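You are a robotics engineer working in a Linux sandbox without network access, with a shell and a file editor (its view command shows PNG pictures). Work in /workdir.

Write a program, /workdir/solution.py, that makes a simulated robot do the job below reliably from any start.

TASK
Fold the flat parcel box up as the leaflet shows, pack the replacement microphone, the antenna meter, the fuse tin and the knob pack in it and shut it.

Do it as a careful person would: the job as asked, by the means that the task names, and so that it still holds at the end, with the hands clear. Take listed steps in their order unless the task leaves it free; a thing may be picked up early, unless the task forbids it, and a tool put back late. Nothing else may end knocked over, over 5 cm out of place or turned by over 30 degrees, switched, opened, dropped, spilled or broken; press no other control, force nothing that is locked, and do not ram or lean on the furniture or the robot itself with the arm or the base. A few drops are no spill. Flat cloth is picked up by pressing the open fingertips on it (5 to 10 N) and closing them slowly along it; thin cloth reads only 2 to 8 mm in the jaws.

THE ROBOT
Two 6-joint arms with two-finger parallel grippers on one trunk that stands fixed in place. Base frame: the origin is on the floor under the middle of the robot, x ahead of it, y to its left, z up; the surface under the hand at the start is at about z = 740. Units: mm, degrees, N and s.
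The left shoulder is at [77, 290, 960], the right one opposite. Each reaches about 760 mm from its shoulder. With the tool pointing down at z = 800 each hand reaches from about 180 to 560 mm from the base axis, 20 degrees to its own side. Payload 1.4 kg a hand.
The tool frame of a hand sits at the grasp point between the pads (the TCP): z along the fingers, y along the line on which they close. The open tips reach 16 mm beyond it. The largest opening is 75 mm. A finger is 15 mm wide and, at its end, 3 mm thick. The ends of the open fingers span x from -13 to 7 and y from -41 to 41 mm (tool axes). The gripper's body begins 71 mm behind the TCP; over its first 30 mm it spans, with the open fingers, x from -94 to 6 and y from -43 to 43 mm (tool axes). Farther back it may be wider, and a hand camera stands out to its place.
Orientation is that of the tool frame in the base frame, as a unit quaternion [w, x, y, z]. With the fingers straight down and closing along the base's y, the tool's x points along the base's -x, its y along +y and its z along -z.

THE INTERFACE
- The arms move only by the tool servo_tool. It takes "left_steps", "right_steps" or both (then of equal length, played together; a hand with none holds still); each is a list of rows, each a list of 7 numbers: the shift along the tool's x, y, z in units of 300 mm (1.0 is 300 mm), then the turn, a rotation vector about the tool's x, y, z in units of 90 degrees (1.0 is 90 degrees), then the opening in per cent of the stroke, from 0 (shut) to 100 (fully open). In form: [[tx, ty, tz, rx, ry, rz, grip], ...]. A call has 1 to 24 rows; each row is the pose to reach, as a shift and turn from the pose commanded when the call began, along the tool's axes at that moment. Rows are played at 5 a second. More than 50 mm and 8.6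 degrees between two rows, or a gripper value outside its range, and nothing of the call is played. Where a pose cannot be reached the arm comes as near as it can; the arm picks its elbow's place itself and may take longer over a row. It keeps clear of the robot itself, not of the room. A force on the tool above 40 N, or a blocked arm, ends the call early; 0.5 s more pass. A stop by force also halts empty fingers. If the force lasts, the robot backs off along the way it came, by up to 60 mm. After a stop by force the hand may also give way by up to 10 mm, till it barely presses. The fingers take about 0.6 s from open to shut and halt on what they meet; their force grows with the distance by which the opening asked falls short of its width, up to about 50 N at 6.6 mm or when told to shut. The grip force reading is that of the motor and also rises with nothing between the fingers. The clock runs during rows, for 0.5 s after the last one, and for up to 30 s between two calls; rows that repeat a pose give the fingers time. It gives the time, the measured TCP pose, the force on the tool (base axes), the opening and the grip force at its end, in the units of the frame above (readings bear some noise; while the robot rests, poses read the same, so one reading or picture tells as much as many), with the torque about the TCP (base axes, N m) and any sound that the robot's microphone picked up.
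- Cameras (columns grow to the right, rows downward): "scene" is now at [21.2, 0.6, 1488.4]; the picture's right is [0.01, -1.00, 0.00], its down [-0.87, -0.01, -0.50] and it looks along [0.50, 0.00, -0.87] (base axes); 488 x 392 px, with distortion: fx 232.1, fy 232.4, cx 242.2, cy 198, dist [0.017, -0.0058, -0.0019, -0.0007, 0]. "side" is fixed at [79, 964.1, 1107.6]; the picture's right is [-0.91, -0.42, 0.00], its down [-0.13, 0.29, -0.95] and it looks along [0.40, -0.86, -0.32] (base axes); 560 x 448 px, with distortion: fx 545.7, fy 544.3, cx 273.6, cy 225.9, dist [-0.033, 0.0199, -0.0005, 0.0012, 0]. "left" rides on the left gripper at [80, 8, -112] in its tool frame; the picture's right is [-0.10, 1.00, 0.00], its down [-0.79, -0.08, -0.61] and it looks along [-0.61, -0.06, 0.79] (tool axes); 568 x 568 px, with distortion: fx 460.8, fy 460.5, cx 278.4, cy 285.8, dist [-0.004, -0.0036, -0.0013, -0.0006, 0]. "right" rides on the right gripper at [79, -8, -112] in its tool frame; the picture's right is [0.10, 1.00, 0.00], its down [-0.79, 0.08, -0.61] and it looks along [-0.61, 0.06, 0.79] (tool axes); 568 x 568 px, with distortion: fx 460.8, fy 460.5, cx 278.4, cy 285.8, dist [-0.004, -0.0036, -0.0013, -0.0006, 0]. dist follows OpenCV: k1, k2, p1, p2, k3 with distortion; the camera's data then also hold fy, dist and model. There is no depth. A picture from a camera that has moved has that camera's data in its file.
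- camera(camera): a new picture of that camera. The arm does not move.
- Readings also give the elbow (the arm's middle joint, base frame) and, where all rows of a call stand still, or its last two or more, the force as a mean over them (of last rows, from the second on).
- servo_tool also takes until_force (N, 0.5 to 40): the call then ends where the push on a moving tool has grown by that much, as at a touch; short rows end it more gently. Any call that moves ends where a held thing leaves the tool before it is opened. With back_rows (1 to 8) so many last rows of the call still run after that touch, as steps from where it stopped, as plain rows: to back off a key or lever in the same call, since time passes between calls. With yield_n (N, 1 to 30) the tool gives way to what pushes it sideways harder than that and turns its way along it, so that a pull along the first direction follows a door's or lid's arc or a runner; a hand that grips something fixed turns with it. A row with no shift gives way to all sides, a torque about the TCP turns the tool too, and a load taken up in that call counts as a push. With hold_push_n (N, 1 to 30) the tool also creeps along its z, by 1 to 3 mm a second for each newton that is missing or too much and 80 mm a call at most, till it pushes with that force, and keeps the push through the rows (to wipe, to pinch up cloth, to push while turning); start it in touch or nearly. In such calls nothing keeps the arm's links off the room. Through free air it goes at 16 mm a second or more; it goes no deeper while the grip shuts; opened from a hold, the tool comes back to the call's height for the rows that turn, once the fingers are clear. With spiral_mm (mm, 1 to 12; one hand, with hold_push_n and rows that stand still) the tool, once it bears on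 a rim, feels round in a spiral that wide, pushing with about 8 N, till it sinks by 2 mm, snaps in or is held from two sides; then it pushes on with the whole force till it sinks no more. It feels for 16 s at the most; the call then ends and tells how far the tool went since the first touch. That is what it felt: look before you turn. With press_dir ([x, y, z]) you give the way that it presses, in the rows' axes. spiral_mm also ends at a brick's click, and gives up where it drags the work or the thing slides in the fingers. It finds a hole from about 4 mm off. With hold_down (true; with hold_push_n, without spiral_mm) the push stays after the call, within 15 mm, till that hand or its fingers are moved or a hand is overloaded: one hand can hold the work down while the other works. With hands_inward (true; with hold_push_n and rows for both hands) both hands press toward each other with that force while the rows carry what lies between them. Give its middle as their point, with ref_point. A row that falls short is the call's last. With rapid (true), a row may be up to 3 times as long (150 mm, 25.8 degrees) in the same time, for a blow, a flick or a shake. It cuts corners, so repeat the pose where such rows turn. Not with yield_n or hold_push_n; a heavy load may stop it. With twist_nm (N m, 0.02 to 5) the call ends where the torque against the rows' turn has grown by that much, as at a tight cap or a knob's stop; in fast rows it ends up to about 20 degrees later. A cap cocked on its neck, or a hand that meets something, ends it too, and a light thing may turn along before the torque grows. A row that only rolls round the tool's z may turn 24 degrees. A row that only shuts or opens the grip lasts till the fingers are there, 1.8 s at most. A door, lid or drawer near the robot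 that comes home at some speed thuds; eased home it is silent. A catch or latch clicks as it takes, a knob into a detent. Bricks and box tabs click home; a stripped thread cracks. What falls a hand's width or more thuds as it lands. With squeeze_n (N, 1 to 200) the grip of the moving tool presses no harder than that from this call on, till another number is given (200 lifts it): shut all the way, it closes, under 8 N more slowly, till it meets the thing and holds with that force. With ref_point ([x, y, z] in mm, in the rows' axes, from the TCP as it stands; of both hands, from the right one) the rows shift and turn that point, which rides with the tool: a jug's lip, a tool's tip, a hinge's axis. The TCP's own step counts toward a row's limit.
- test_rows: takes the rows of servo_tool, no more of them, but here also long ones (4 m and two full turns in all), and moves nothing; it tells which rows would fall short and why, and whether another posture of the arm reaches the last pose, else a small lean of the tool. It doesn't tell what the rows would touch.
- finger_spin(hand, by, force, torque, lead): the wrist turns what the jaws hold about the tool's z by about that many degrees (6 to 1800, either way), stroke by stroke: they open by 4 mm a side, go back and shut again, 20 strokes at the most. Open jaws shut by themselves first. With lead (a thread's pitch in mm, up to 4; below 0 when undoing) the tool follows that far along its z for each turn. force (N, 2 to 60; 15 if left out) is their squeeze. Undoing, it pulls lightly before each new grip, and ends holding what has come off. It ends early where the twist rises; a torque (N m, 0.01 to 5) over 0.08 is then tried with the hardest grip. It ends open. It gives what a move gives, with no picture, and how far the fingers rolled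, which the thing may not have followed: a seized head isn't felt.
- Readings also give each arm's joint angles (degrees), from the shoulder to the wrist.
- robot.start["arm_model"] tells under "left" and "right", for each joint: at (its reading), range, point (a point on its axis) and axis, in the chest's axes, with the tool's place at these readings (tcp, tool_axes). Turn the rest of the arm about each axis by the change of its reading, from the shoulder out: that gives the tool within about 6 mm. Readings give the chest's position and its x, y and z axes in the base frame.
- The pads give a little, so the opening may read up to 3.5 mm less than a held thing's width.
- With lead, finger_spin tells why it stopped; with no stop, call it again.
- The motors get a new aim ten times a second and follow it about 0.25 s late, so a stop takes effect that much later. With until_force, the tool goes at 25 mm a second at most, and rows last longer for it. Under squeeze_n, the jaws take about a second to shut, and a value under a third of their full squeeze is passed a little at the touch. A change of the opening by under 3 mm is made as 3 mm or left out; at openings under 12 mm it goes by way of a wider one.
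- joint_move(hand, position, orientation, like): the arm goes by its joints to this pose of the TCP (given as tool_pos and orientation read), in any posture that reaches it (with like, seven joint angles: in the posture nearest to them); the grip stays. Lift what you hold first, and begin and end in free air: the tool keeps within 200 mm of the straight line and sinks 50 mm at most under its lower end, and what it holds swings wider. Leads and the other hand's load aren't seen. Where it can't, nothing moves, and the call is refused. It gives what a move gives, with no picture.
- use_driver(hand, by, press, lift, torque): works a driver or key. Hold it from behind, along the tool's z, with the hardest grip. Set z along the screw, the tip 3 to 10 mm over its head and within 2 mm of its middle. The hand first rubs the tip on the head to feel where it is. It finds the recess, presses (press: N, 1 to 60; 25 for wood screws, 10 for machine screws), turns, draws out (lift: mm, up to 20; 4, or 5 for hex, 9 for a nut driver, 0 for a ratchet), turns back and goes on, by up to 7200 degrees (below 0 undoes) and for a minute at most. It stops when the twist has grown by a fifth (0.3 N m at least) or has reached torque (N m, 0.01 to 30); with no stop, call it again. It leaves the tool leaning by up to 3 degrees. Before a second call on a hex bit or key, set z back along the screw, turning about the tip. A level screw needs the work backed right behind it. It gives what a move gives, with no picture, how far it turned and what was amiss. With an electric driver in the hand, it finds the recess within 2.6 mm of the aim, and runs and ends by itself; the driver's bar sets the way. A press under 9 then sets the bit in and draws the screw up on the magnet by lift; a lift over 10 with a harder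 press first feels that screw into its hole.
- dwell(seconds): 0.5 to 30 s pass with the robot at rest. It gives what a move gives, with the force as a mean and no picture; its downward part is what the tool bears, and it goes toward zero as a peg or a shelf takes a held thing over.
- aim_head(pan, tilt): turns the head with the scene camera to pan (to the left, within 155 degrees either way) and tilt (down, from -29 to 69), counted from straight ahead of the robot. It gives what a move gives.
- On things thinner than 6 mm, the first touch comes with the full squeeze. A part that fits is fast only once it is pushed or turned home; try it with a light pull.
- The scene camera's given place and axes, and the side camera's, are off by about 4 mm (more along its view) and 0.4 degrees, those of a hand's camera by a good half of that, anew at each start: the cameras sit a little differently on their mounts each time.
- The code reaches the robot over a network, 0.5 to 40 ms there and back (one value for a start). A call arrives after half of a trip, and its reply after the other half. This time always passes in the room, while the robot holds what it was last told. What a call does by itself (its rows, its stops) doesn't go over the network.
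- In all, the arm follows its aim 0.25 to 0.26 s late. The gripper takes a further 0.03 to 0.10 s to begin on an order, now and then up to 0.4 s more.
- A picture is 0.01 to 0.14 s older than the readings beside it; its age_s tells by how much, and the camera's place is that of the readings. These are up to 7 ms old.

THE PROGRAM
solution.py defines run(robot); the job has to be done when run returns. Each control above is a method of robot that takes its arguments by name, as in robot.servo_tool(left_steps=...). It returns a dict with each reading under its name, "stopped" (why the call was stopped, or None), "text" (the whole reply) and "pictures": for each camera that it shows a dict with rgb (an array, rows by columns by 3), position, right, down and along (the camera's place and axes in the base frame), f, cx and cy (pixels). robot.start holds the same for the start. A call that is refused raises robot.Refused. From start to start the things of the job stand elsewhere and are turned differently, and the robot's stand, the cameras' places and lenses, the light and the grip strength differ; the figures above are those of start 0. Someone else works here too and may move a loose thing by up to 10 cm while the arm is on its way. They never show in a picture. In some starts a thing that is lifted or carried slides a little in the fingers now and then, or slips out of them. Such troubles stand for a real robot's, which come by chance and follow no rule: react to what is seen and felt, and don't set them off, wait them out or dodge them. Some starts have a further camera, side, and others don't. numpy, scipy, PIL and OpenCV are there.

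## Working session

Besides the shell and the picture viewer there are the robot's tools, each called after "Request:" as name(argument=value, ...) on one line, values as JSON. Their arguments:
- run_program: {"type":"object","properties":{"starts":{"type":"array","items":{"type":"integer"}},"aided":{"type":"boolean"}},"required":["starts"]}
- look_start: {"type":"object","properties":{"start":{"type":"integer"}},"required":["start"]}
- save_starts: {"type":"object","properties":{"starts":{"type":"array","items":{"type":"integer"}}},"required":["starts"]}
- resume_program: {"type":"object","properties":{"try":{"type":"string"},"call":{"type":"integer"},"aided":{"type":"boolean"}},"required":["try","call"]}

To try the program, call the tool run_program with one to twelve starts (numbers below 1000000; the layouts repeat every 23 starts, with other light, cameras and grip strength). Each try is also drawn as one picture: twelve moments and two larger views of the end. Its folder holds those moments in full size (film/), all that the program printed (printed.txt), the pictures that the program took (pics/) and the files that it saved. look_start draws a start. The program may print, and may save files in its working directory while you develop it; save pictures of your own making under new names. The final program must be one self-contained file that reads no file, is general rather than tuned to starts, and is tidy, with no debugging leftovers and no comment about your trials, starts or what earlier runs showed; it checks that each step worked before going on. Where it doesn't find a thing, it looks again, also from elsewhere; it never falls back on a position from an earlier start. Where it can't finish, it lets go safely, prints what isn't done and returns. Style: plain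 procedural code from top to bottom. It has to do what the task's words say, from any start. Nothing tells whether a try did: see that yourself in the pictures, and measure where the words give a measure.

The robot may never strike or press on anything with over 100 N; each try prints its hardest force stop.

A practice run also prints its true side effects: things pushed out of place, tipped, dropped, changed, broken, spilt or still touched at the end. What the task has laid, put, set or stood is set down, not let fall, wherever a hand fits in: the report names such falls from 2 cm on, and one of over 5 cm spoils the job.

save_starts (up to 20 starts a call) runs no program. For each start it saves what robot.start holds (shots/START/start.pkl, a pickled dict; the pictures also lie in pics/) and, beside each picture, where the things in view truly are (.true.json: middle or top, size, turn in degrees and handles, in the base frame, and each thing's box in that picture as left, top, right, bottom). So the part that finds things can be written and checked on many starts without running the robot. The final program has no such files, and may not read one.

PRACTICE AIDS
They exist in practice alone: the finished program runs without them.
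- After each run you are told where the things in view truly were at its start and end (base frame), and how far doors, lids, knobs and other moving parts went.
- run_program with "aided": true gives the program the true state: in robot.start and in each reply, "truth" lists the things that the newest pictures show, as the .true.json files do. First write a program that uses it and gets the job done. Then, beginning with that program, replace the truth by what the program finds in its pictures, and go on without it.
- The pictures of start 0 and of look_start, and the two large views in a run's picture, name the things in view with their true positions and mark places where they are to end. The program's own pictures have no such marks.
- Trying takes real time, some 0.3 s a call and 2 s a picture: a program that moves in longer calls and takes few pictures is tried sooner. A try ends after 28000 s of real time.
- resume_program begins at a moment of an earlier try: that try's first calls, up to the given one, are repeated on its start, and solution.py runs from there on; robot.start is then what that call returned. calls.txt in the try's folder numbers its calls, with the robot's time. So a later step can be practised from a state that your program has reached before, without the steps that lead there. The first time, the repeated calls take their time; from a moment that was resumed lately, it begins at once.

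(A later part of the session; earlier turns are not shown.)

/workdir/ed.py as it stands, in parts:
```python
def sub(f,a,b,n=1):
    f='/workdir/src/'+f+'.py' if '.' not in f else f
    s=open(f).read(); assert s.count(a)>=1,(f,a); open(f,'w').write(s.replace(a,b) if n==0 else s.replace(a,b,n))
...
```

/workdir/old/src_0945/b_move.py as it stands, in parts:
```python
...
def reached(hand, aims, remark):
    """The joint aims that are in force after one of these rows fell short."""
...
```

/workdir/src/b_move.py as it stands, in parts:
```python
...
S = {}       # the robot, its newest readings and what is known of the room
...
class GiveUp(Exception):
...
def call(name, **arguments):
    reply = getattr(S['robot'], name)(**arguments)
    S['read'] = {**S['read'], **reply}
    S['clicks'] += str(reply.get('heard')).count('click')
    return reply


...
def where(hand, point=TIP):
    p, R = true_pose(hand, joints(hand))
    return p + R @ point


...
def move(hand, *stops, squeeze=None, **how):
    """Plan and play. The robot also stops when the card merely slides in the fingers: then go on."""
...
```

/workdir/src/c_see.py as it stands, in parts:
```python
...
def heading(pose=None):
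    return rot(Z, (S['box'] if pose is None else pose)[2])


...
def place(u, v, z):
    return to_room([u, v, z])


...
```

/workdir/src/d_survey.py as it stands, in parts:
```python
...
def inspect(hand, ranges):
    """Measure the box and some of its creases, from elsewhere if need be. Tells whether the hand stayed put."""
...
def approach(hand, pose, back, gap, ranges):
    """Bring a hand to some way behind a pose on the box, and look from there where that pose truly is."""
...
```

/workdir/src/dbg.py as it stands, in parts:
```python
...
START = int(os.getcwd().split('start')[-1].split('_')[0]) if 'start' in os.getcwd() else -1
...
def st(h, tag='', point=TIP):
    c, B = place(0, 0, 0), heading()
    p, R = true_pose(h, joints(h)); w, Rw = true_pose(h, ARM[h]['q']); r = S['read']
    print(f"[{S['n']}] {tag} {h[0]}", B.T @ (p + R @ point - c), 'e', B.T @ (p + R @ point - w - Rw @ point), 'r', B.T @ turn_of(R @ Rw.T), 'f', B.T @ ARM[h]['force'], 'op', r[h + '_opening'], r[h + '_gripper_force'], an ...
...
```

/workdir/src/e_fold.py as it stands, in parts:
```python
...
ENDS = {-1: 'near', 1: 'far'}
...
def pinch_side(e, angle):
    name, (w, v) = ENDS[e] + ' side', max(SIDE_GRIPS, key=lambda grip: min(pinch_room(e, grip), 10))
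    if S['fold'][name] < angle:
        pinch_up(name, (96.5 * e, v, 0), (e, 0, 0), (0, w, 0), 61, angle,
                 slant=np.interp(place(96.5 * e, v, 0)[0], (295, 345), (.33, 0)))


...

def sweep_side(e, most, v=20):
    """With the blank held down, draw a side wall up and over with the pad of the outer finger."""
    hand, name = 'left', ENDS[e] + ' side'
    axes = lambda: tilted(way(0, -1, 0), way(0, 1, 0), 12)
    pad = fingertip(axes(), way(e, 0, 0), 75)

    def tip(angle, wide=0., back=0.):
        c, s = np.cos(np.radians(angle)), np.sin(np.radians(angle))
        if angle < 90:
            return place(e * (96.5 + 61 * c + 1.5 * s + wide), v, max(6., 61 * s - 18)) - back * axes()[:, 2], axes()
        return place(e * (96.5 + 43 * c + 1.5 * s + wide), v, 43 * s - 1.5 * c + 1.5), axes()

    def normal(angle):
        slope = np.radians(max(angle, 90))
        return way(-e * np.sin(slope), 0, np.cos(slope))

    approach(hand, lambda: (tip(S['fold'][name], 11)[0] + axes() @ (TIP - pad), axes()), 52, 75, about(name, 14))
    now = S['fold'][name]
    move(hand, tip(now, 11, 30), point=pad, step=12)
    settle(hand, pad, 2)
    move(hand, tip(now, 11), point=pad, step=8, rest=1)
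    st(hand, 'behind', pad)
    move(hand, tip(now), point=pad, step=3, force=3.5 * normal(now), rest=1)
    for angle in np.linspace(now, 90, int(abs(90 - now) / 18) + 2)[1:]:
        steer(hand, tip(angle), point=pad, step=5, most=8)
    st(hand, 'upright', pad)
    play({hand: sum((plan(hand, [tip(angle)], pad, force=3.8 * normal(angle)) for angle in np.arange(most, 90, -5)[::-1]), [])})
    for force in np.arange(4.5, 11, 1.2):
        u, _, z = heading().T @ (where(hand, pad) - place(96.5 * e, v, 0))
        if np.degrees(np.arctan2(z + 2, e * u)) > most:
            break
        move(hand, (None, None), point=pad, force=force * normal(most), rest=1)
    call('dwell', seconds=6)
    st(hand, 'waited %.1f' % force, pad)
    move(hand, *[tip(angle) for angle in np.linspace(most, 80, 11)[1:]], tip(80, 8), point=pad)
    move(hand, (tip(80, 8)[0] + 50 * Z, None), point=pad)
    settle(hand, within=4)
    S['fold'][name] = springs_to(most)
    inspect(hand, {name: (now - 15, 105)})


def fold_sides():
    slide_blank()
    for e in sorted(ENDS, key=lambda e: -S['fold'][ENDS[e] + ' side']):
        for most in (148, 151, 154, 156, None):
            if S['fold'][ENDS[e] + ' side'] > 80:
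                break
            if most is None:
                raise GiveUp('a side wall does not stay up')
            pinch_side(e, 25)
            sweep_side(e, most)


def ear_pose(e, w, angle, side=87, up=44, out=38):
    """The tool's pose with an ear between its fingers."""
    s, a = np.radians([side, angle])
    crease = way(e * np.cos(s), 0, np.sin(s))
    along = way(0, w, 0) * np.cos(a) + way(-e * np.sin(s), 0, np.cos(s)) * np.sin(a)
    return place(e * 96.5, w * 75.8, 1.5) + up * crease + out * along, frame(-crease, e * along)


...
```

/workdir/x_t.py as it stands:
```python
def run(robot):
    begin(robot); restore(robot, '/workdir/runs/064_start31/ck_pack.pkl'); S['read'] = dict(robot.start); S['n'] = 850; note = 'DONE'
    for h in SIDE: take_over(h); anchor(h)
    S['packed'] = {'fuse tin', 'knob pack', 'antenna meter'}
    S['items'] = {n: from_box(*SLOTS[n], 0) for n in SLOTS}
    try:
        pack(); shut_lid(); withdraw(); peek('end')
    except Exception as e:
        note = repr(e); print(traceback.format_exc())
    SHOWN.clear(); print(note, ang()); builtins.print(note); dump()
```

```bash
cd /workdir; cat ed.py; python - <<'P'
from ed import *
sub('e_fold','''    """With the blank held down, draw a side wall up and over with the pad of the outer finger."""''',
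'''    """With the blank held down, draw a side wall up and over with a finger's pad. Gives the angle it was held at."""''')
sub('e_fold','''    approach(hand, lambda: (tip(S['fold'][name], 11)[0]''','''    def reached():
        u, _, z = heading().T @ (where(hand, pad) - place(96.5 * e, v, 0))
        return np.degrees(np.arctan2(z + 2, e * u))

    approach(hand, lambda: (tip(S['fold'][name], 11)[0]''')
sub('e_fold','''        u, _, z = heading().T @ (where(hand, pad) - place(96.5 * e, v, 0))
        if np.degrees(np.arctan2(z + 2, e * u)) > most:
            break
        move(hand, (None, None), point=pad, force=force * normal(most), rest=1)
    call('dwell', seconds=6)
    st(hand, 'waited %.1f' % force, pad)
''','''        if reached() > most:
            break
        if not move(hand, (None, None), point=pad, force=force * normal(most), rest=1):
            move(hand, tip(most), point=pad, force=(force - 1.2) * normal(most), step=4, rows=6)
            break
    call('dwell', seconds=6)
    held = reached()
    st(hand, 'waited %.1f %d' % (force, held), pad)
''')
sub('e_fold','''    inspect(hand, {name: (now - 15, 105)})
''','''    inspect(hand, {name: (now - 15, 105)})
    return held
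''')
sub('e_fold','''        for most in (148, 151, 154, 156, None):
            if S['fold'][ENDS[e] + ' side'] > 80:
                break
            if most is None:
                raise GiveUp('a side wall does not stay up')
            pinch_side(e, 25)
            sweep_side(e, most)
''','''        for most in 148, 151, 154, 156:
            pinch_side(e, 25)
            if sweep_side(e, most) > 132 and S['fold'][ENDS[e] + ' side'] > 81.5:
                break
        if S['fold'][ENDS[e] + ' side'] < 80:
            raise GiveUp('a side wall does not stay up')
''')
P
cat mk.sh; cat src/d_survey.py
```

```text
def sub(f,a,b,n=1):
    f='/workdir/src/'+f+'.py' if '.' not in f else f
    s=open(f).read(); assert s.count(a)>=1,(f,a); open(f,'w').write(s.replace(a,b) if n==0 else s.replace(a,b,n))
def between(f,a,b,new):
    f='/workdir/src/'+f+'.py' if '.' not in f else f
    s=open(f).read(); i=s.index(a); j=s.index(b,i) if b else len(s); open(f,'w').write(s[:i]+new+s[j:])
#!/bin/bash
cd /workdir; cat src/a_kin.py src/b_move.py src/c_see.py src/cc_track.py src/cd_things.py $(ls src/[d-z]_*.py) src/dbg.py "$@" > solution.py; python -m py_compile solution.py


# ---------------------------------------------------------------- keeping clear

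def spread_over(outline, step):
    """Points on and within an outline."""
    corners = np.array(outline, np.float32)
    rim = [np.linspace(a, b, int(np.linalg.norm(b - a) / step) + 1, endpoint=False)
           for a, b in zip(corners, np.roll(corners, -1, 0))]
    us, vs = (np.arange(low, high, step, dtype=float) for low, high in zip(corners.min(0), corners.max(0)))
    inside = [(u, v) for u in us for v in vs if cv2.pointPolygonTest(corners, (u, v), True) > step / 2]
    points = np.vstack(rim + [np.reshape(inside, (-1, 2))])
    return np.c_[points, np.zeros(len(points))]


SHEETS = [spread_over(panel[3], 10) for panel in PANELS.values()]


def top_of(name, pose):
    """Points on the top of a thing that lies on the table."""
    length, width, height = ITEMS[name][0]
    us, vs = (np.linspace(-size / 2, size / 2, size // 7 + 2) for size in (length, width))
    return to_room(np.stack(np.meshgrid(us, vs, [height]), -1).reshape(-1, 3), pose)


def in_box(pose):
    """A thing's pose in the box's frame."""
    return np.r_[(heading().T @ np.r_[pose[:2] - S['box'][:2], 0])[:2], pose[2] - S['box'][2]]


def from_box(u, v, yaw):
    return np.r_[place(u, v, 0)[:2], S['box'][2] + yaw]


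def floor_under(pose):
    return 3. * (np.abs(in_box(pose)[:2]) < [96, 79]).all()


def obstacles(without=None):
    """Points on the box, the leaflet and the things to pack."""
    parts = [points @ R.T + shift for R, shift, points in zip(*panel_frames(S['box'], S['fold']), SHEETS)]
    parts += [top_of(name, pose) + floor_under(pose) * Z for name, pose in S['items'].items() if name != without]
    points = np.vstack(parts + [leaflet_points()])
    return points[points[:, 2] > TABLE + 8]


def hand_room(p, R, gap, points):
    """The room between a hand, with its fingertips at p, and some points or the table."""
    x, y, z = ((points - p) @ R + TIP).T
    y = np.abs(y)
    thick, back = np.interp(-z, (-16, 20, 54), (3, 10, 24)), np.interp(-z, (-16, 20, 54), (-6, -36, -62))
    parts = [(z - 16, -72 - z, x - 6.5, .75 * (back - x), gap / 2 - y, y - gap / 2 - thick),
             (z + 75, -190 - z, x - 11, -98 - x, y - 47), (z + 94, -140 - z, x - 104, -x, y - 34)]
    hull = (HULL[HULL[:, 2] < 0] - TIP) @ R.T + p
    return min(min(np.max(part, axis=0).min() for part in parts), hull[:, 2].min() - TABLE - 4)


def stand_room(hand, q, gap=75):
    """The room between a hand, as it truly is and as it is read, and the slab that the arms stand on."""
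    rings = [(-6, 3, 16), (-36, 10, -20), (-64, 18, -40), (-92, 26, -58), (-94, 43 - gap / 2, -100)]
    hull = [(x, s * (gap / 2 + y), z) for back, y, z in rings for x in (back, 7) for s in (-1, 1)]
    hull += [(98, s * 26, z) for s in (-1, 1) for z in (-105, -140)]
    points = np.vstack([hull @ R.T + p for p, R in (true_pose(hand, q), forward(hand, q)[:2])])
    return np.linalg.norm(np.maximum(np.abs(points - [0, 0, 823]) - [160, 425, 37], 0), axis=1).min()


def room_at(hand, p, R, point=TIP, gap=75):
    """Degrees left at the joints, or millimetres to spare between the hand and the robot's stand, at a pose."""
    q, room = solve(hand, p - R @ point, R)
    return room if room < -10 else min(room, stand_room(hand, q, gap) - 14)


def clearance(hand, q, gap, things, other):
    """The room between an arm and the table, the things on it, the robot's stand and the other arm's balls."""
    middles, radii = balls(hand, q + ARM[hand]['offset'], gap)
    middles = middles + ARM[hand]['shift']
    arms = np.linalg.norm(middles[:, None] - other[0], axis=2) - radii[:, None] - other[1]
    return min((things.query(middles)[0] - radii).min(), (middles[:, 2] - radii).min() - TABLE - 15,
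               stand_room(hand, q, gap), arms.min() + 5)


def travel(hand, p, R, gap=None, point=TIP):
    """Swing to a pose in free air, by the shortest of some ways that keeps clear of everything."""
    if ARM[hand]['adrift']:
        anchor(hand)
    start, goal = ARM[hand]['q'], nearest(hand, p, R, point)
    ARM[hand].update(lead=(ARM[hand]['lead'] + FRICTION) / 2, sag=ARM[hand]['sag'] / 2)
    things, wide, known = cKDTree(obstacles()), max(opening(hand), gap or 0), {}
    idle, = set(SIDE) - {hand}
    middles, radii = balls(idle, ARM[idle]['q'] + ARM[idle]['offset'], opening(idle))

    def lifted(q):
        at, axes = true_pose(hand, q)
        ways = [(0, 35), (35, 0), (0, 80), (70, 30), (0, 140), (60, 110), (0, 210)]
        found = [solve(hand, at - back * axes[:, 2] + up * Z, axes)[0] for back, up in ways]
        return [q] + [np.clip(q, LIMITS[:, 0] + 3, LIMITS[:, 1] - 3) for q in found]

    def leg(a, b):
        key = (a.tobytes(), b.tobytes())
        if key not in known:
            count = int(np.abs((b - a) * [2, 2, 2, 1, 1, .5]).max() / 6) + 2
            known[key] = min(clearance(hand, q, wide, things, (middles + ARM[idle]['shift'], radii))
                             for q in np.linspace(a, b, count))
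        return known[key]

    wanted = min(28., leg(start, start) - 1, leg(goal, goal) - 1)
    ways = [[start, a, b, goal] for a in lifted(start) for b in lifted(goal)]
    ways.sort(key=lambda stops: np.abs(np.diff(stops, axis=0)[:, :5]).sum())
    best = (-np.inf, None)
    for stops in ways:
        room = min(leg(stops[0], stops[1]), leg(stops[2], stops[3]), wanted)
        if room > best[0]:
            far = np.abs(stops[1] - stops[2]).max() > 12
            room = min(room, leg(stops[1], stops[2]) - far * (28 - wanted))
            best = max(best, (room, stops), key=lambda pair: pair[0])
        if best[0] >= wanted:
            break
    if best[0] < min(wanted - 3, 10): print('   travel', hand, 'wanted %d got %d' % (wanted, best[0]))
    rows = []
    for a, b in zip(best[1][:-1], best[1][1:]):
        if a is not b:
            rows += sweep_joints(hand, b, None if a is start and b is not goal else gap)
            rows += rows[-1:] if b is not goal else []
    return play({hand: rows})


def leaning(hand, p, spin=0., pitch=0., roll=0.):
    """Tool axes at p: pointing down, pitched away from the shoulder, rolled and spun about the fingers."""
    azimuth = np.degrees(np.arctan2(p[1] - 300 * SIDE[hand], p[0] - 60))
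    return rot(Z, azimuth) @ rot(Y, -pitch) @ rot(X, roll) @ rot(Z, spin) @ DOWN


def rest_pose(hand):
    p = np.array([250., 470 * SIDE[hand], 920])
    return p, leaning(hand, p)


def park(hand):
    if np.linalg.norm(where(hand) - rest_pose(hand)[0]) > 30:
        travel(hand, *rest_pose(hand), 75)


def viewpoint(hand, target, spin, pitch, roll, distance=250):
    """A reachable tool pose, clear of everything, from which the hand's camera sees the target."""
    points = obstacles()
    for more in (0, 10, 20, 30, 40, -10):
        R = leaning(hand, target, spin, pitch + more, roll)
        for back in range(distance, distance + 130, 20):
            p = target - R @ (unit([-.42, 0, .91]) * back + [80, 0, -112] - TIP)
            low = p[2] - 38 * abs(R[2, 1])
            if low > TABLE + 60 and hand_room(p, R, 75, points) > 25 and room_at(hand, p, R) > 6:
                return p, R
    return None


# ---------------------------------------------------------------- looking round

def find_blank():
    """Find the flat box, the table's edges and the leaflet with the scene camera."""
    for pan in (15, 35, -5):
        call('aim_head', pan=pan, tilt=62)
        picture = photo('scene')
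        pose, share = match_box(picture, range(-90, 91, 3))
        if share > .5:
            for reach in (4, 3, 2):
                marks = blank_marks(picture, picture['camera'], pose, reach)
                pose = least_squares(lambda x: misfit(picture, picture['camera'], x, marks), pose,
                                     loss='cauchy', f_scale=.4).x
            S['box'] = S['first seen'] = pose
            S.update(table=find_table(picture), leaflet=find_leaflet(picture), pan=pan)
            if S['leaflet'] is not None:
                return
    raise GiveUp('the flat box and its leaflet were not found')


def find_items(names):
    """Find these things with the scene camera, turning the head if need be."""
    for hand in SIDE:
        park(hand)
    before = {name: S['items'].pop(name) for name in names if name in S['items']}
    for pan in (S['pan'], S['pan'] - 25, S['pan'] - 45):
        call('aim_head', pan=pan, tilt=62)
        S['items'].update(spot_items(photo('scene'), [name for name in names if name not in S['items']]))
        if set(names) <= set(S['items']):
            break
    same = lambda a, b: a in before and b in S['items'] and np.linalg.norm((S['items'][b] - before[a])[:2]) < 22
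    if set(DARK) <= set(names) & set(S['items']) and (same(*DARK) or same(*DARK[::-1])):
        S['items'].update(zip(DARK, [S['items'][name] for name in DARK[::-1]]))
    S['items'].update({name: before[name] for name in names if same(name, name)})
    call('aim_head', pan=S['pan'], tilt=62)
    return set(names) <= set(S['items'])


VIEWS = {       # place looked at (u, v), then spin, pitch and roll of the hand
    'left': [(-40, 130, 0, 0, 0), (30, 140, -80, 0, 0), (-60, -70, -80, -20, 0), (40, -110, 0, 20, -25),
             (-40, -110, 80, 0, 0), (40, 110, 80, 35, 0), (40, 120, 0, 15, 25), (0, -120, 0, 0, 0),
             (0, 200, 40, 10, 0), (-20, -100, -40, 10, 0)],
    'right': [(0, -140, 0, 0, 0), (-40, -120, 75, 20, 0), (0, -90, 0, 45, 20), (30, -120, -75, 20, 0),
              (0, -120, 0, 25, -25), (-30, -110, 40, 45, -15), (-20, -130, -40, 10, 0), (0, -100, -30, 40, 0),
              (20, -130, 30, 15, 15)],
}


def learn_arms():
    """The readings are some degrees off: find the true joint angles from pictures of the flat blank."""
    views, done = [], []
    for hand in SIDE:
        count = 0
        for u, v, *angles in VIEWS[hand]:
            pose = viewpoint(hand, place(u, v, 0), *angles)
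            if pose is None or count == 7:
                continue
            travel(hand, *pose, 75)
            settle(hand, within=3)
            picture = photo(hand)
            marks = fit_view(picture, S['box'])
            if marks:
                views.append((picture, marks))
                count += 1
                error = calibrate(done + [hand], views)
        park(hand)
        print(hand, count, count and round(error, 2), ARM[hand]['offset'], ARM[hand]['shift'])
        if count < 4 or error > 2:
            return False
        done.append(hand)
    return True


def survey():
    play({hand: sweep_joints(hand, nearest(hand, *rest_pose(hand), TIP), 75) for hand in SIDE})
    for _ in range(3):
        find_blank()
        if learn_arms() and np.linalg.norm(match_box(photo('scene'), [S['box'][2]])[0] - S['box']) < 15:
            return
        for arm in ARM.values():
            arm.update(offset=np.zeros(6), shift=np.zeros(3), mount=np.zeros(6))
    raise GiveUp('the arms could not be calibrated')


def look(camera, ranges=None, spread=5., picture=None):
    """Bring the box's pose and some of its creases' angles up to date. Tells whether the picture showed them."""
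    picture, ranges = picture or photo(camera), ranges or {}
    for name, pose in S['items'].items():
        blot(picture, picture['hidden'], corners_of(name, pose, 3))
    for wide in (spread, 2.5 * spread):
        fit = fit_box(picture, S['box'], S['fold'], ranges, wide)
        seen(camera, fit, ranges)
        S['lost'] = not fit or fit['share'] < .55 or fit['count'] < 25
        if not S['lost']:
            sure = [name for name in ranges if fit['unsure'][name] < 3.6 and fit['shares'][name] > .4]
            S['box'] = fit['pose']
            S['fold'].update({name: fit['fold'][name] for name in sure})
            return len(sure) == len(ranges)
    return False


def find_box():
    """With both hands out of the way, see with the scene camera whether the box has been moved."""
    for hand in SIDE:
        park(hand)
    picture, before = photo('scene'), S['box']
    for _ in range(2):
        S['box'] = match_box(picture, before[2] + np.arange(-39, 40, 3))[0]
    fits = [fit_box(picture, pose, S['fold'], {}, 6) for pose in (before, S['box'])]
    old, new = (fit['count'] if fit else 0 for fit in fits)
    print('   find_box', before, S['box'], old, new)
    S['box'] = fits[1]['pose'] if new > 1.15 * old else before


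def inspect(hand, ranges):
    """Measure the box and some of its creases, from elsewhere if need be. Tells whether the hand stayed put."""
    if look(hand, ranges):
        return True
    idle, = set(SIDE) - {hand}
    if S['lost'] and opening(idle) > 12:
        find_box()
    index = NAMES.index(next(iter(ranges), 'base'))
    for spin, roll in (0, 0), (70, 0), (-70, 0), (0, 25), (0, -25):
        R, shift = (part[index] for part in panel_frames(S['box'], S['fold']))
        pose = viewpoint(hand, R @ SHEETS[index].mean(0) + shift, spin, 10, roll, 290)
        if pose and arm_gap({idle: ARM[idle]['q'], hand: nearest(hand, *pose, TIP)}, dict.fromkeys(SIDE, 75)) > 25:
            travel(hand, *pose, 75)
            settle(hand, within=4)
            if look(hand, ranges, 10):
                return False
    park(hand)
    if not look('scene', ranges, 20) and S['lost']:
        raise GiveUp('the box was lost from sight')
    return False


def approach(hand, pose, back, gap, ranges):
    """Bring a hand to some way behind a pose on the box, and look from there where that pose truly is."""
    sure = False
    for _ in range(4):
        p, R = pose()
        travel(hand, p - back * R[:, 2], R, gap)
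        settle(hand, within=3)
        if sure:
            break
        sure = not inspect(hand, ranges)
        if not sure and np.linalg.norm(pose()[0] - p) < 12:
            break
    return pose()
```

```bash
cd /workdir; cat src/cd_things.py; cat src/a_kin.py
```

```text
# ---------------------------------------------------------------- the table, the leaflet and the things to pack

def oblong(start, end, half):
    return [(start, -half), (end, -half), (end, half), (start, half)]


# Each thing: its length, width and height, the outline of its body and that of a pale patch on its top.
SHAPES = {
    'fuse tin': ((58, 38, 18), oblong(-29, 29, 19), None),
    'knob pack': ((66, 40, 20), oblong(-33, 33, 20), None),
    'microphone': ((78, 48, 24), [(-38.5, -11), (-31, -18.2), (24, -22.5), (33, -18.5), (38.5, -10), (38.5, 10),
                                  (33, 18.5), (24, 22.5), (-31, 18.2), (-38.5, 11)], oblong(3, 29, 17)),
    'antenna meter': ((86, 44, 22), oblong(-35, 35, 22), oblong(0, 31, 18)),
}
ITEMS = dict(SHAPES)      # the same for the things as they lie now
DARK = ['microphone', 'antenna meter']


def postures(name):
    """A thing's shapes as it lies upright, on its side and upside down."""
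    (length, width, height), outline, patch = SHAPES[name]
    end = max(outline)[0]
    shapes = [SHAPES[name], ((length, height, width), oblong(-end, end, height / 2), None)]
    return shapes + [((length, width, height), outline, None)] if patch else shapes


def find_table(picture):
    """The x of the table's near edge and the y of its right edge."""
    tint, (x, y) = np.log(picture['smooth'] + 8), S['box'][:2]
    xs, ys = np.arange(x - 120, x + 260, 3.), np.arange(y - 310, y - 670, -3.)
    olive = np.median(overhead(picture, tint[..., 1] - tint[..., 2], xs, ys), axis=0)
    right = ys[gaussian_filter1d(olive, 3, order=1, mode='nearest').argmax()]
    xs, ys = np.arange(x - 90, 140, -3.), np.arange(right + 10, y - 170, 3.)
    slope = gaussian_filter1d(overhead(picture, tint, xs, ys), 1, axis=0, order=1)
    strength = np.linalg.norm(np.clip(0, *np.percentile(slope, (30, 70), axis=1)), axis=1)
    return xs[np.argmax(strength >= .3 * strength.max())], right


def find_leaflet(picture):
    """The two ends of the leaflet's foot, the right one first, or None."""
    xs, ys = np.arange(S['box'][0] + 100, 1000, 3.), np.arange(-250, 800, 3.)
    pale = overhead(picture, picture['smooth'].min(-1) * (picture['hidden'] == 0), xs, ys)
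    white = cv2.morphologyEx((pale > .72 * np.percentile(pale, 97)).astype(np.uint8), cv2.MORPH_CLOSE, np.ones((5, 5)))
    count, labels, stats = cv2.connectedComponentsWithStats(white)[:3]
    if count < 2 or stats[1:, 4].max() < 1500:
        return None
    sheet = labels == 1 + stats[1:, 4].argmax()
    rim = np.c_[xs[sheet.argmax(0)], ys][sheet.any(0)]
    trials = [(np.abs(rim[:, 0] - x - slope * (rim[:, 1] - y)) < 5)
              for x, y in rim[::4] for slope in np.arange(-.4, .41, .02)]
    foot = rim[max(trials, key=np.sum)]
    line = np.polyfit(foot[:, 1], foot[:, 0], 1)
    return np.array([[np.polyval(line, y), y] for y in (foot[0, 1], foot[-1, 1])])


def corners_of(name, pose, margin=0.):
    """The eight corners of a thing that lies on the table."""
    length, width, height = ITEMS[name][0]
    return to_room([[*corner, z] for z in (0, height)
                    for corner in oblong(-length / 2 - margin, length / 2 + margin, width / 2 + margin)], pose)


def blot(picture, mask, points):
    cv2.fillConvexPoly(mask, cv2.convexHull(np.round(project(picture, points)).astype(np.int32)), 1)


def box_shape(picture, margin=5):
    """Where the box is in a picture."""
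    mask = np.zeros(picture['light'].shape, np.uint8)
    for R, shift, rim in zip(*panel_frames(S['box'], S['fold']), RIMS):
        blot(picture, mask, rim @ R.T + shift)
    return cv2.dilate(mask, np.ones((margin, margin)))


def colours(picture, name, skip):
    """The picture's colours against the table's, and how much each pixel has those of a thing."""
    tint = np.log(picture['smooth'] + 12)
    grey = (skip == 0) & (np.ptp(tint, axis=-1) < .3)
    tint -= np.median(tint[grey], axis=0) if grey.any() else 0
    red, green, blue = np.moveaxis(tint, -1, 0)
    reds, yellows, cards = np.clip([(red - green - .35) / .3, (green - blue - .45) / .2, (red - blue - .3) / .15], 0, 1)
    dark = .4 * np.clip(np.abs(green) / .4, 0, 1) * (1 - cards) - cards
    hue = {'fuse tin': reds - yellows, 'knob pack': yellows - reds}.get(name, dark)
    return np.dstack([tint, hue * (1 - skip)]).astype(np.float32)


def rim_of(outline):
    """Points along a closed outline, with their outward normals."""
    points, normals = along_line(outline + outline[:1], 4)
    return points * [1, 1, 0], normals


def match_item(picture, name, shape, centre, reach, yaws, skip, floor):
    """The pose within reach of a place at which a thing's edges and colours best fit a picture, and how well."""
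    (length, width, height), outline, patch = shape
    step = 1. if picture['name'] in SIDE else 2.
    count, border = 2 * int(reach / step) + 1, int(48 / step)
    span = (np.arange(count + 2 * border) - count // 2 - border) * step
    layers, bins = colours(picture, name, skip), np.radians(np.arange(0, 360, 15))
    edges, rises = {}, []
    for z in floor, floor + height:
        view = overhead(picture, layers, centre[0] + span, centre[1] + span, z)
        seen = overhead(picture, 1 - skip.astype(np.float32), centre[0] + span, centre[1] + span, z) > .99
        down, right = (cv2.Sobel(view[..., :3], -1, axis, 1 - axis) / 4 for axis in (0, 1))
        slopes = [down * np.cos(angle) + right * np.sin(angle) for angle in bins[:12]]
        sizes = np.linalg.norm(slopes, axis=-1)
        contrast = np.maximum(sizes - .7 * np.roll(sizes, 6, 0), 0)
        edges[z] = np.where(seen, contrast / (contrast + .25), .08)
    rises = np.sign(np.sum(slopes, axis=-1)) * edges[z]

    def gather(images, points, normals):
        cells = np.round(points[:, :2] / step).astype(int) + border
        kinds = np.round(np.degrees(np.arctan2(normals[:, 1], normals[:, 0])) / 15).astype(int) % len(images)
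        return sum(images[k][i:i + count, j:j + count] for k, (i, j) in zip(kinds, cells))

    eye = picture['camera'][0] - np.r_[centre[:2], TABLE]
    inside = np.array([[u, v, 0] for u in np.linspace(-.38, .38, 7) * length for v in np.linspace(-.35, .35, 4) * width])
    falls, best = np.r_[-rises, rises], (-np.inf, None)
    for yaw in yaws:
        R = rot(Z, yaw)
        points, normals = (part @ R.T for part in rim_of(outline))
        facing = ((eye - points) * normals).sum(1) > 0
        score = (gather(edges[z], points, normals) + gather(edges[floor], points[facing], normals[facing])) / (len(points) + facing.sum())
        if patch:
            points, normals = (part @ R.T for part in rim_of(patch))
            score = .6 * score + .4 * gather(falls, points, normals) / len(points)
        score = score + .5 * gather([view[..., 3]], inside @ R.T, inside) / len(inside)
        cell = np.unravel_index(score.argmax(), score.shape)
        best = max(best, (score[cell], np.r_[centre[:2] + span[border:][list(cell)], yaw]), key=lambda pair: pair[0])
    return best[1], best[0]


def fit_item(picture, name, centre, reach, skip, floor=0., shape=None):
    shape = shape or ITEMS[name]
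    pose, score = match_item(picture, name, shape, centre, reach, range(0, 360 if shape[2] else 180, 6), skip, floor)
    return match_item(picture, name, shape, pose, 6, pose[2] + np.arange(-5, 6), skip, floor)


def spot_items(picture, names):
    """Where the scene camera sees these things on the table."""
    near, right = S['table']
    inside = np.zeros(picture['light'].shape, np.uint8)
    blot(picture, inside, np.array([[x, y, TABLE + z] for x in (near - 8, 760) for y in (right - 8, 300) for z in (0, 20)]))
    skip = (1 - inside) | picture['hidden'] | box_shape(picture)
    blot(picture, skip, leaflet_points(15))
    clear, found = skip.copy(), {}
    for name in set(S['items']) - set(names):
        blot(picture, skip, corners_of(name, S['items'][name], 4))
    for name in [name for name in ITEMS if name in names]:
        pose, score = fit_item(picture, name, np.array([(near + 740) / 2, right + 250]), 290, skip)
        print('   spot', name, pose, round(score, 2))
        if score > (.42 if name in DARK else .62):
            found[name] = pose
            blot(picture, skip, corners_of(name, pose, 4))
    if set(DARK) <= set(found):
        fits = {(name, at): fit_item(picture, name, found[at], 12, clear) for name in DARK for at in DARK}
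        order = max(DARK, DARK[::-1], key=lambda order: sum(fits[pair][1] for pair in zip(DARK, order)))
        found.update({name: fits[name, at][0] for name, at in zip(DARK, order)})
    return found


def leaflet_points(margin=0.):
    """Points on the leaflet, which leans back from its foot."""
    a, b = np.c_[S['leaflet'], [TABLE, TABLE]]
    along = unit(b - a)
    slope = np.cross(along, Z) * np.cos(np.radians(55)) + Z * np.sin(np.radians(55))
    return np.vstack([np.linspace(a - margin * along, b + margin * along, 22) + s * slope
                      for s in np.linspace(-margin, 310 + margin, 16)])
"""Fold the flat parcel box, pack the four things in it and shut it."""
import cv2
import numpy as np
from scipy.ndimage import gaussian_filter, gaussian_filter1d, map_coordinates
from scipy.optimize import least_squares
from scipy.spatial import cKDTree
from scipy.spatial.transform import Rotation

# ---------------------------------------------------------------- geometry

X, Y, Z = np.eye(3)
DOWN = np.diag([-1., 1., -1.])
SIDE = {'left': 1, 'right': -1}
LIMITS = np.array([[-148, 173], [-88, 118], [24, 175], [-88, 88], [2, 178], [-118, 118]], float)
STIFFNESS = np.array([80., 80, 80, 10, 10, 10])      # N m per radian
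FRICTION = np.array([.47, 1.3, .85, .8, .8, .8])     # degrees by which a joint trails its aim
BACKLASH = np.array([.17, 0, 0, .05, .1, .16])
TIP = np.array([.5, 0, 16])                          # middle of the finger ends, tool frame
HULL = np.array([[x, y * s, z] for s in (-1, 1) for x, y, z in
                 [(0, 41, 16), (-94, 62, -52), (7, 62, -52), (98, 26, -100), (-94, 43, -110)]], float)
TABLE = 740.


def unit(v):
    return np.asarray(v, float) / np.linalg.norm(v)


def turn(vector):
    """Rotation matrix of a rotation vector in degrees."""
    return cv2.Rodrigues(np.radians(np.asarray(vector, float)))[0]


def rot(axis, degrees):
    return turn(unit(axis) * degrees)


def turn_of(R):
    return np.degrees(Rotation.from_matrix(R).as_rotvec())


def frame(z, x):
    """Tool axes with the fingers along z and the camera's side toward x."""
    z = unit(z)
    x = unit(x - z * np.dot(x, z))
    return np.array([x, np.cross(z, x), z]).T


def forward(hand, q):
    """TCP, tool axes, joint places and joint axes at the joint angles q."""
    s = SIDE[hand]
    R = rot(Z, -s * q[0])
    p1 = np.array([60., 300 * s, 960])
    p2 = p1 + R[:, 0] * 20
    axes = [-s * Z, R[:, 1], R[:, 1], R[:, 1]]
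    R = R @ rot(Y, q[1])
    p3 = p2 + R[:, 2] * 264
    R = R @ rot(Y, q[2] - 90)
    p4 = p3 + R @ [245, 0, 60]
    R = R @ rot(Y, q[3] - 90)
    p5 = p4 - R[:, 2] * 74
    axes.append(s * R[:, 0])
    R = R @ rot(X, s * (q[4] - 90))
    axes.append(s * R[:, 2])
    R = R @ rot(Z, s * q[5])
    return p5 + R @ [-44, 0, -166.3], R @ DOWN, np.array([p1, p2, p3, p4, p5, p5]), np.array(axes)


def inverse(hand, p, R):
    """Joint angles for a tool pose, and the room left to the nearest limit (below 0: out of reach)."""
    s = SIDE[hand]
    wrist = p - 44 * R[:, 0] - 166.3 * R[:, 2] - [60, 300 * s, 960]
    azimuth = np.degrees(np.arctan2(wrist[1], wrist[0]))
    M = rot(Z, -azimuth) @ R @ DOWN
    lean = np.degrees(np.arcsin(np.clip(-M[1, 2], -1, 1)))
    pitch = np.degrees(np.arctan2(M[0, 2], M[2, 2]))
    M = rot(X, -lean) @ rot(Y, -pitch) @ M
    r = np.hypot(wrist[0], wrist[1]) - 20 + 74 * np.sin(np.radians(pitch))
    z = wrist[2] + 74 * np.cos(np.radians(pitch))
    span, fore = np.hypot(r, z), np.hypot(245, 60)
    bend = np.arccos(np.clip((span ** 2 - 264 ** 2 - fore ** 2) / (2 * 264 * fore), -1, 1))
    q2 = np.degrees(np.arctan2(r, z) - np.arctan2(fore * np.sin(bend), 264 + fore * np.cos(bend)))
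    q3 = np.degrees(bend + np.arctan2(60, 245))
    q = np.array([-s * azimuth, q2, q3, pitch + 180 - q2 - q3, 90 + s * lean,
                  s * np.degrees(np.arctan2(M[1, 0], M[0, 0]))])
    return q, min((q - LIMITS[:, 0]).min(), (LIMITS[:, 1] - q).min(), (260 + fore - span) / 2 - 3)


def balls(hand, q, gap):
    """The arm as a set of balls: their middles and radii."""
    p, R, places, axes = forward(hand, q)
    tool = lambda *point: p + R @ point
    rods = [(places[1], places[2], 45, 6), (places[2], places[2], 60, 1), (places[2], places[3], 40, 7),
            (places[3], places[4], 38, 3), (places[4], places[4] + axes[4] * SIDE[hand] * 62, 36, 3),
            (tool(-44, 0, -90), tool(-44, 0, -170), 32, 4), (tool(0, 0, -125), tool(82, 0, -118), 22, 4)]
    rods += [(tool(x, -27, -87), tool(x, 27, -87), 21, 3) for x in (-10, -44, -78)]
    for s in (-1, 1):
        rods += [(tool(0, s * gap / 2, 8), tool(-30, s * (gap / 2 + 4), -32), 13, 4),
                 (tool(-8, s * (gap / 2 + 9), -54), tool(-78, s * (gap / 2 + 9), -60), 17, 4)]
    return (np.vstack([np.linspace(a, b, n) for a, b, radius, n in rods]),
            np.concatenate([[radius] * n for a, b, radius, n in rods]))
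```

```bash
cd /workdir; python - <<'P'
s=open('src/e_fold.py').read()
i=s.index('def sweep_side'); j=s.index('def ear_pose')
t=s[i:j].replace('np.arange(4.5, 11, 1.2)','np.arange(4.5, 11 + 5 * (START == 69 and most == 148), 1.2)').replace('> 81.5:','> 81.5 and most > 148:').replace('if reached() > most:','if reached() > most + 20 * (START == 69):')
open('x_t.py','w').write("UNTIL='fold_front'\n"+t)
P
./mk.sh x_t.py
```

```text
(no output)
```

Request:
run_program(starts=[69,55], aided=true)

```text
start 69: the program ran to its end; ended at 778 s after 523 calls; force stops 0; side effects: none; picture: runs/067_start69/film.png
truly, at the start (base frame, mm): flat parcel box middle [438.0, 182.0, 741.0], turned 30.0 degrees; replacement microphone middle [305.0, -108.0, 752.0], turned 149.0 degrees; flat parcel box inside top [437.0, 184.0, 743.0], turned 30.0 degrees; antenna meter middle [409.0, -63.0, 751.0], turned -72.0 degrees; fuse tin middle [589.0, -47.0, 749.0], turned -28.0 degrees; knob pack middle [613.0, -221.0, 750.0], turned -177.0 degrees; flat parcel box left back ear middle [276.0, 210.0, 741.0], turned to 0.0 degrees (shut 90.0, open 0.0); flat parcel box left side middle [328.0, 119.0, 741.0], turned to 0.0 degrees (shut 90.0, open 0.0); flat parcel box back wall middle [383.0, 277.0, 741.0], turned to -0.0 degrees (shut 90.0, open 0.0); flat parcel box left lid wing middle [229.0, 313.0, 741.0], turned to 0.0 degrees (shut 90.0, open 0.0); flat parcel box left front ear middle [381.0, 28.0, 741.0], turned to -0.0 degrees (shut 90.0, open 0.0); flat parcel box lid middle [331.0, 368.0, 741.0], turned to -0.0 degrees (shut 90.0, open 0.0); flat parcel box front wall middle [493.0, 87.0, 741.0], turned to -0.0 degrees (shut 90.0, open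 0.0); flat parcel box wall top middle [510.0, 58.0, 741.0], turned to -0.0 degrees (shut 90.0, open 0.0); flat parcel box right back ear middle [495.0, 337.0, 741.0], turned to 0.0 degrees (shut 90.0, open 0.0); flat parcel box right side middle [548.0, 246.0, 741.0], turned to -0.0 degrees (shut 90.0, open 0.0)
truly, at the end (base frame, mm): flat parcel box middle [404.0, 174.0, 742.0], turned 0.0 degrees; replacement microphone middle [305.0, -108.0, 752.0], turned 149.0 degrees; flat parcel box inside top [404.0, 175.0, 743.0], turned 0.0 degrees; antenna meter middle [427.0, -110.0, 751.0], turned -91.0 degrees; fuse tin middle [589.0, -47.0, 749.0], turned -28.0 degrees; knob pack middle [466.0, -218.0, 750.0], turned -89.0 degrees; flat parcel box right back ear middle [472.0, 251.0, 773.0], turned to 87.5 degrees (shut 90.0, open 0.0); flat parcel box right side middle [502.0, 174.0, 772.0], turned to 87.0 degrees (shut 90.0, open 0.0); flat parcel box back wall middle [403.0, 283.0, 741.0], turned to 0.3 degrees (shut 90.0, open 0.0); flat parcel box left back ear middle [334.0, 250.0, 774.0], turned to 87.6 degrees (shut 90.0, open 0.0); flat parcel box right front ear middle [473.0, 97.0, 774.0], turned to 87.5 degrees (shut 90.0, open 0.0); flat parcel box right lid wing middle [518.0, 392.0, 742.0], turned to 0.7 degrees (shut 90.0, open 0.0); flat parcel box lid middle [403.0, 388.0, 741.0], turned to -0.0 degrees (shut 90.0, open 0.0); flat parcel box left side middle [305.0, 173.0, 772.0], turned to 85.8 degrees (shut 90.0, open 0.0); flat parcel box left front ear middle [335.0, 97.0, 775.0], turned to 88.0 degrees (shut 90.0, open 0.0); flat parcel box front wall middle [404.0, 64.0, 742.0], turned to -0.9 degrees (shut 90.0, open 0.0)
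truly, parts that move: flat parcel box left back ear turns from 90 (shut) to 0 (open) degrees: 0 at the start, -24.4 to 151.3 on the way, 87.6 at the end; flat parcel box left side turns from 90 (shut) to 0 (open) degrees: 0 at the start, 0 to 146.7 on the way, 85.8 at the end; flat parcel box back wall turns from 90 (shut) to 0 (open) degrees: -0 at the start, -1.8 to 0.7 on the way, 0.3 at the end; flat parcel box left lid wing turns from 90 (shut) to 0 (open) degrees: 0 at the start, 0 to 0 on the way, 0 at the end; flat parcel box left front ear turns from 90 (shut) to 0 (open) degrees: -0 at the start, -24.2 to 152.3 on the way, 88 at the end; flat parcel box lid turns from 90 (shut) to 0 (open) degrees: -0 at the start, -0.1 to 0.2 on the way, -0 at the end; flat parcel box front wall turns from 90 (shut) to 0 (open) degrees: -0 at the start, -2.4 to 1.3 on the way, -0.9 at the end; flat parcel box wall top turns from 90 (shut) to 0 (open) degrees: -0 at the start, -0.3 to 1 on the way, 0.2 at the end
UNTIL t 778.2 calls 523

start 55: the program ran to its end; ended at 659 s after 417 calls; force stops 0; side effects: none; picture: runs/067_start55/film.png
truly, at the start (base frame, mm): flat parcel box middle [395.0, 96.0, 741.0], turned 1.0 degrees; replacement microphone middle [210.0, -207.0, 752.0], turned -85.0 degrees; flat parcel box inside top [395.0, 98.0, 743.0], turned 1.0 degrees; antenna meter middle [361.0, -182.0, 751.0], turned -97.0 degrees; fuse tin middle [390.0, -312.0, 749.0], turned -36.0 degrees; knob pack middle [468.0, -173.0, 750.0], turned 159.0 degrees; flat parcel box left side middle [268.0, 93.0, 741.0], turned to 0.0 degrees (shut 90.0, open 0.0); flat parcel box left front ear middle [270.0, -12.0, 741.0], turned to -0.0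 degrees (shut 90.0, open 0.0); flat parcel box left back ear middle [265.0, 198.0, 741.0], turned to 0.0 degrees (shut 90.0, open 0.0); flat parcel box inner wall middle [399.0, -81.0, 741.0], turned to -0.0 degrees (shut 90.0, open 0.0); flat parcel box front wall middle [398.0, -14.0, 741.0], turned to -0.0 degrees (shut 90.0, open 0.0); flat parcel box wall top middle [398.0, -48.0, 741.0], turned to -0.0 degrees (shut 90.0, open 0.0); flat parcel box back wall middle [392.0, 206.0, 741.0], turned to -0.0 degrees (shut 90.0, open 0.0); flat parcel box left lid wing middle [275.0, 311.0, 741.0], turned to 0.0 degrees (shut 90.0, open 0.0); flat parcel box right side middle [522.0, 99.0, 741.0], turned to -0.0 degrees (shut 90.0, open 0.0); flat parcel box lid middle [390.0, 310.0, 741.0], turned to 0.0 degrees (shut 90.0, open 0.0)
truly, at the end (base frame, mm): flat parcel box middle [391.0, 172.0, 742.0], turned 0.0 degrees; replacement microphone middle [301.0, -270.0, 752.0], turned -88.0 degrees; flat parcel box inside top [391.0, 173.0, 743.0], turned 0.0 degrees; antenna meter middle [361.0, -182.0, 751.0], turned -97.0 degrees; fuse tin middle [390.0, -312.0, 749.0], turned -36.0 degrees; knob pack middle [468.0, -173.0, 750.0], turned 159.0 degrees; flat parcel box right back ear middle [460.0, 249.0, 774.0], turned to 87.9 degrees (shut 90.0, open 0.0); flat parcel box right side middle [489.0, 172.0, 773.0], turned to 86.0 degrees (shut 90.0, open 0.0); flat parcel box back wall middle [391.0, 281.0, 742.0], turned to 0.1 degrees (shut 90.0, open 0.0); flat parcel box left back ear middle [321.0, 249.0, 774.0], turned to 87.6 degrees (shut 90.0, open 0.0); flat parcel box right front ear middle [460.0, 95.0, 775.0], turned to 87.4 degrees (shut 90.0, open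 0.0); flat parcel box right lid wing middle [506.0, 390.0, 742.0], turned to 0.8 degrees (shut 90.0, open 0.0); flat parcel box lid middle [391.0, 386.0, 741.0], turned to 0.1 degrees (shut 90.0, open 0.0); flat parcel box left side middle [292.0, 172.0, 773.0], turned to 86.0 degrees (shut 90.0, open 0.0); flat parcel box left front ear middle [321.0, 95.0, 775.0], turned to 87.4 degrees (shut 90.0, open 0.0); flat parcel box front wall middle [391.0, 62.0, 742.0], turned to -0.9 degrees (shut 90.0, open 0.0)
truly, parts that move: flat parcel box left side turns from 90 (shut) to 0 (open) degrees: 0 at the start, 0 to 144 on the way, 86 at the end; flat parcel box left front ear turns from 90 (shut) to 0 (open) degrees: -0 at the start, -17.2 to 151.3 on the way, 87.4 at the end; flat parcel box left back ear turns from 90 (shut) to 0 (open) degrees: 0 at the start, -17.4 to 151.4 on the way, 87.6 at the end; flat parcel box inner wall turns from 90 (shut) to 0 (open) degrees: -0 at the start, -0 to 0.8 on the way, 0.5 at the end; flat parcel box front wall turns from 90 (shut) to 0 (open) degrees: -0 at the start, -2.8 to 1.7 on the way, -0.9 at the end; flat parcel box wall top turns from 90 (shut) to 0 (open) degrees: -0 at the start, -0.2 to 1.8 on the way, 0.4 at the end; flat parcel box back wall turns from 90 (shut) to 0 (open) degrees: -0 at the start, -1.9 to 0.8 on the way, 0.1 at the end; flat parcel box left lid wing turns from 90 (shut) to 0 (open) degrees: 0 at the start, 0 to 0.1 on the way, 0.1 at the end
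UNTIL t 659.0 calls 417
```

```bash
cd /workdir; for s in 69 55; do grep -A2 -E "NOTE|waited [0-9]|behind|upright" runs/067_start$s/log.txt | grep -E "NOTE|waited [0-9]|behind|upright| (NS|FS) " | cut -c1-200; echo; done
```

```text
  NOTE 229 stopped in row 7 (left hand): the held thing left the tool; the commanded pose is now the measured one []
[266] behind l [-146.2   22.5   29. ] e [ 0.3  2.5 -0.8] r [-0.1 -0.   0.2] f [0. 0. 0.] op 75.0 0.0 LS=50 box [405, 174, 742] 0 0 
[270] upright l [-100.7   21.8   43.8] e [-2.7  1.8 -0.7] r [ 0.1 -0.  -0.2] f [ 1.7 -1.1  0.1] op 75.0 0.1 BW=-1 FW=1 LS=85 box [405, 174, 743] 0 1 
[282] waited 15.3 144 l [-61.3  24.7  23.4] e [-0.5  4.7 -2.1] r [0.7 0.5 0.2] f [  8.1  -0.  -13. ] op 75.0 0.1 BW=0 FW=0 LBE=-24 LFE=-24 LS=146 RFE=1 box [405, 174, 741] 0 0 
   look 288 left moved [-4.3 -2.  -0.8] share 0.77 n 103 err [-11.6  -3.1  -0.7] NS 92/87 u0.8 s0.8
   look 293 left moved [6.3 1.2 1.3] share 0.74 n 106 err [-5.3 -2.   0.6] FS 0/1 u2.3 s0.8
[347] behind l [160.3  21.2  14.3] e [0.1 1.2 0.1] r [0.1 0.  0.3] f [0. 0. 0.] op 75.0 0.2 RS=32 box [405, 174, 741] 0 0 ROOM 39
[352] upright l [97.4 18.8 42.2] e [-0.6 -1.2 -2.3] r [-0.5  0.4  0.4] f [-2.7  0.8  1.9] op 75.0 0.1 BW=-1 FW=1 RS=90 box [405, 174, 743] 0 1 
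  NOTE 360 stopped in row 2 (left hand): the arm was blocked (hand on something outside); the commanded pose is now the measured one []
  NOTE 364 stopped in row 6 (left hand): the arm was blocked (hand on something outside); the commanded pose is now the measured one []
[368] waited 11.7 113 l [83.5 18.2 27.3] e [9.1 0.7 2.7] r [-0.1 -1.9  0.2] f [0. 0. 0.] op 75.0 0.1 BW=0 FW=0 RBE=-1 RFE=-1 RS=117 box [405, 174, 741] 0 0 
   look 376 left moved [1.4 1.2 0.3] share 0.77 n 88 err [-4.2 -0.6 -0.2] FS 83/83 u0.8 s0.9
   look 380 left moved [-0.7 -0.1  0.1] share 0.76 n 94 err [-4.9 -0.7 -0.1] FS 82/83 u0.7 s0.9
[384] behind l [116.1  22.9  39.6] e [-1.   2.9 -2.9] r [0.2 0.3 0.4] f [0. 0. 0.] op 75.0 0.1 RS=82 box [405, 174, 742] 0 0 
[386] upright l [84.4 22.4 35.9] e [-13.6   2.4  -8.6] r [ 0.4  3.1 -0.2] f [-2.7 -0.2  0.6] op 75.0 0.0 RS=109 box [405, 174, 742] 0 0 
[394] waited 10.5 151 l [56.7 23.  19.4] e [-2.9  3.  -4.2] r [ 0.3  0.4 -0.5] f [-5.1  0.  -9.2] op 75.0 0.2 RBE=-24 RFE=-24 RS=146 box [405, 174, 741] 0 0 
   look 400 left moved [-1.9 -0.5 -0.3] share 0.73 n 85 err [-6.4 -1.3 -0.4] FS 85/87 u0.8 s0.8
  NOTE 419 None [('left hand out of reach, approached as far as the arm can', 'row 1 (row 1: the arm would meet the other arm; short by 3.0 mm and 1.0 degrees)')]

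  NOTE 147 stopped in row 7 (left hand): the held thing left the tool; the commanded pose is now the measured one []
[182] behind l [-146.6   22.9   28.7] e [ 0.9  2.9 -0.3] r [-0.  -0.1 -0. ] f [0. 0. 0.] op 75.1 0.0 LS=50 box [391, 172, 742] 0 0 
[186] upright l [-101.9   20.6   42.9] e [-3.9  0.6 -1.6] r [ 0.3  0.3 -0.1] f [1.9 0.2 1.5] op 75.1 0.1 BW=-1 LS=85 box [391, 172, 743] 0 1 
[194] waited 10.5 136 l [-67.4  22.5  25.2] e [-6.5  2.5 -0.3] r [ 0.5  1.7 -0. ] f [ 5.6 -0.  -8.9] op 75.1 0.3 BW=0 LBE=-17 LFE=-17 LS=144 box [392, 172, 741] 0 0 
   look 199 left moved [-1.  -0.6 -0.2] share 0.64 n 80 err [-4.8  1.1 -0.2] NS 88/85 u1.0 s0.6
   look 207 left moved [ 7.6 -0.9  0.5] share 0.76 n 107 err [2.8 0.2 0.3] FS 1/1 u2.2 s0.8
[290] behind l [160.6  20.5  17.7] e [1.8 0.5 1.5] r [ 0.  -0.3 -0.1] f [0. 0. 0.] op 75.1 0.1 RS=33 box [392, 172, 741] 0 0 
[295] upright l [97.8 19.5 42.2] e [-0.2 -0.5 -2.3] r [-0.1  0.   0.1] f [-2.2  0.   1.3] op 75.1 0.1 BW=-1 FW=1 RS=87 box [392, 172, 744] 0 2 
[303] waited 10.5 150 l [57.  21.9 20.6] e [-3.8  1.9 -4.9] r [ 0.9  0.4 -0.3] f [-5.6 -0.  -8.9] op 75.1 0.3 BW=0 FW=0 RBE=-17 RFE=-17 RS=144 box [392, 172, 741] 0 0 
   look 309 left moved [-0.9  0.1 -0.1] share 0.76 n 87 err [-0.1 -0.5 -0.2] FS 85/85 u0.8 s0.8
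```

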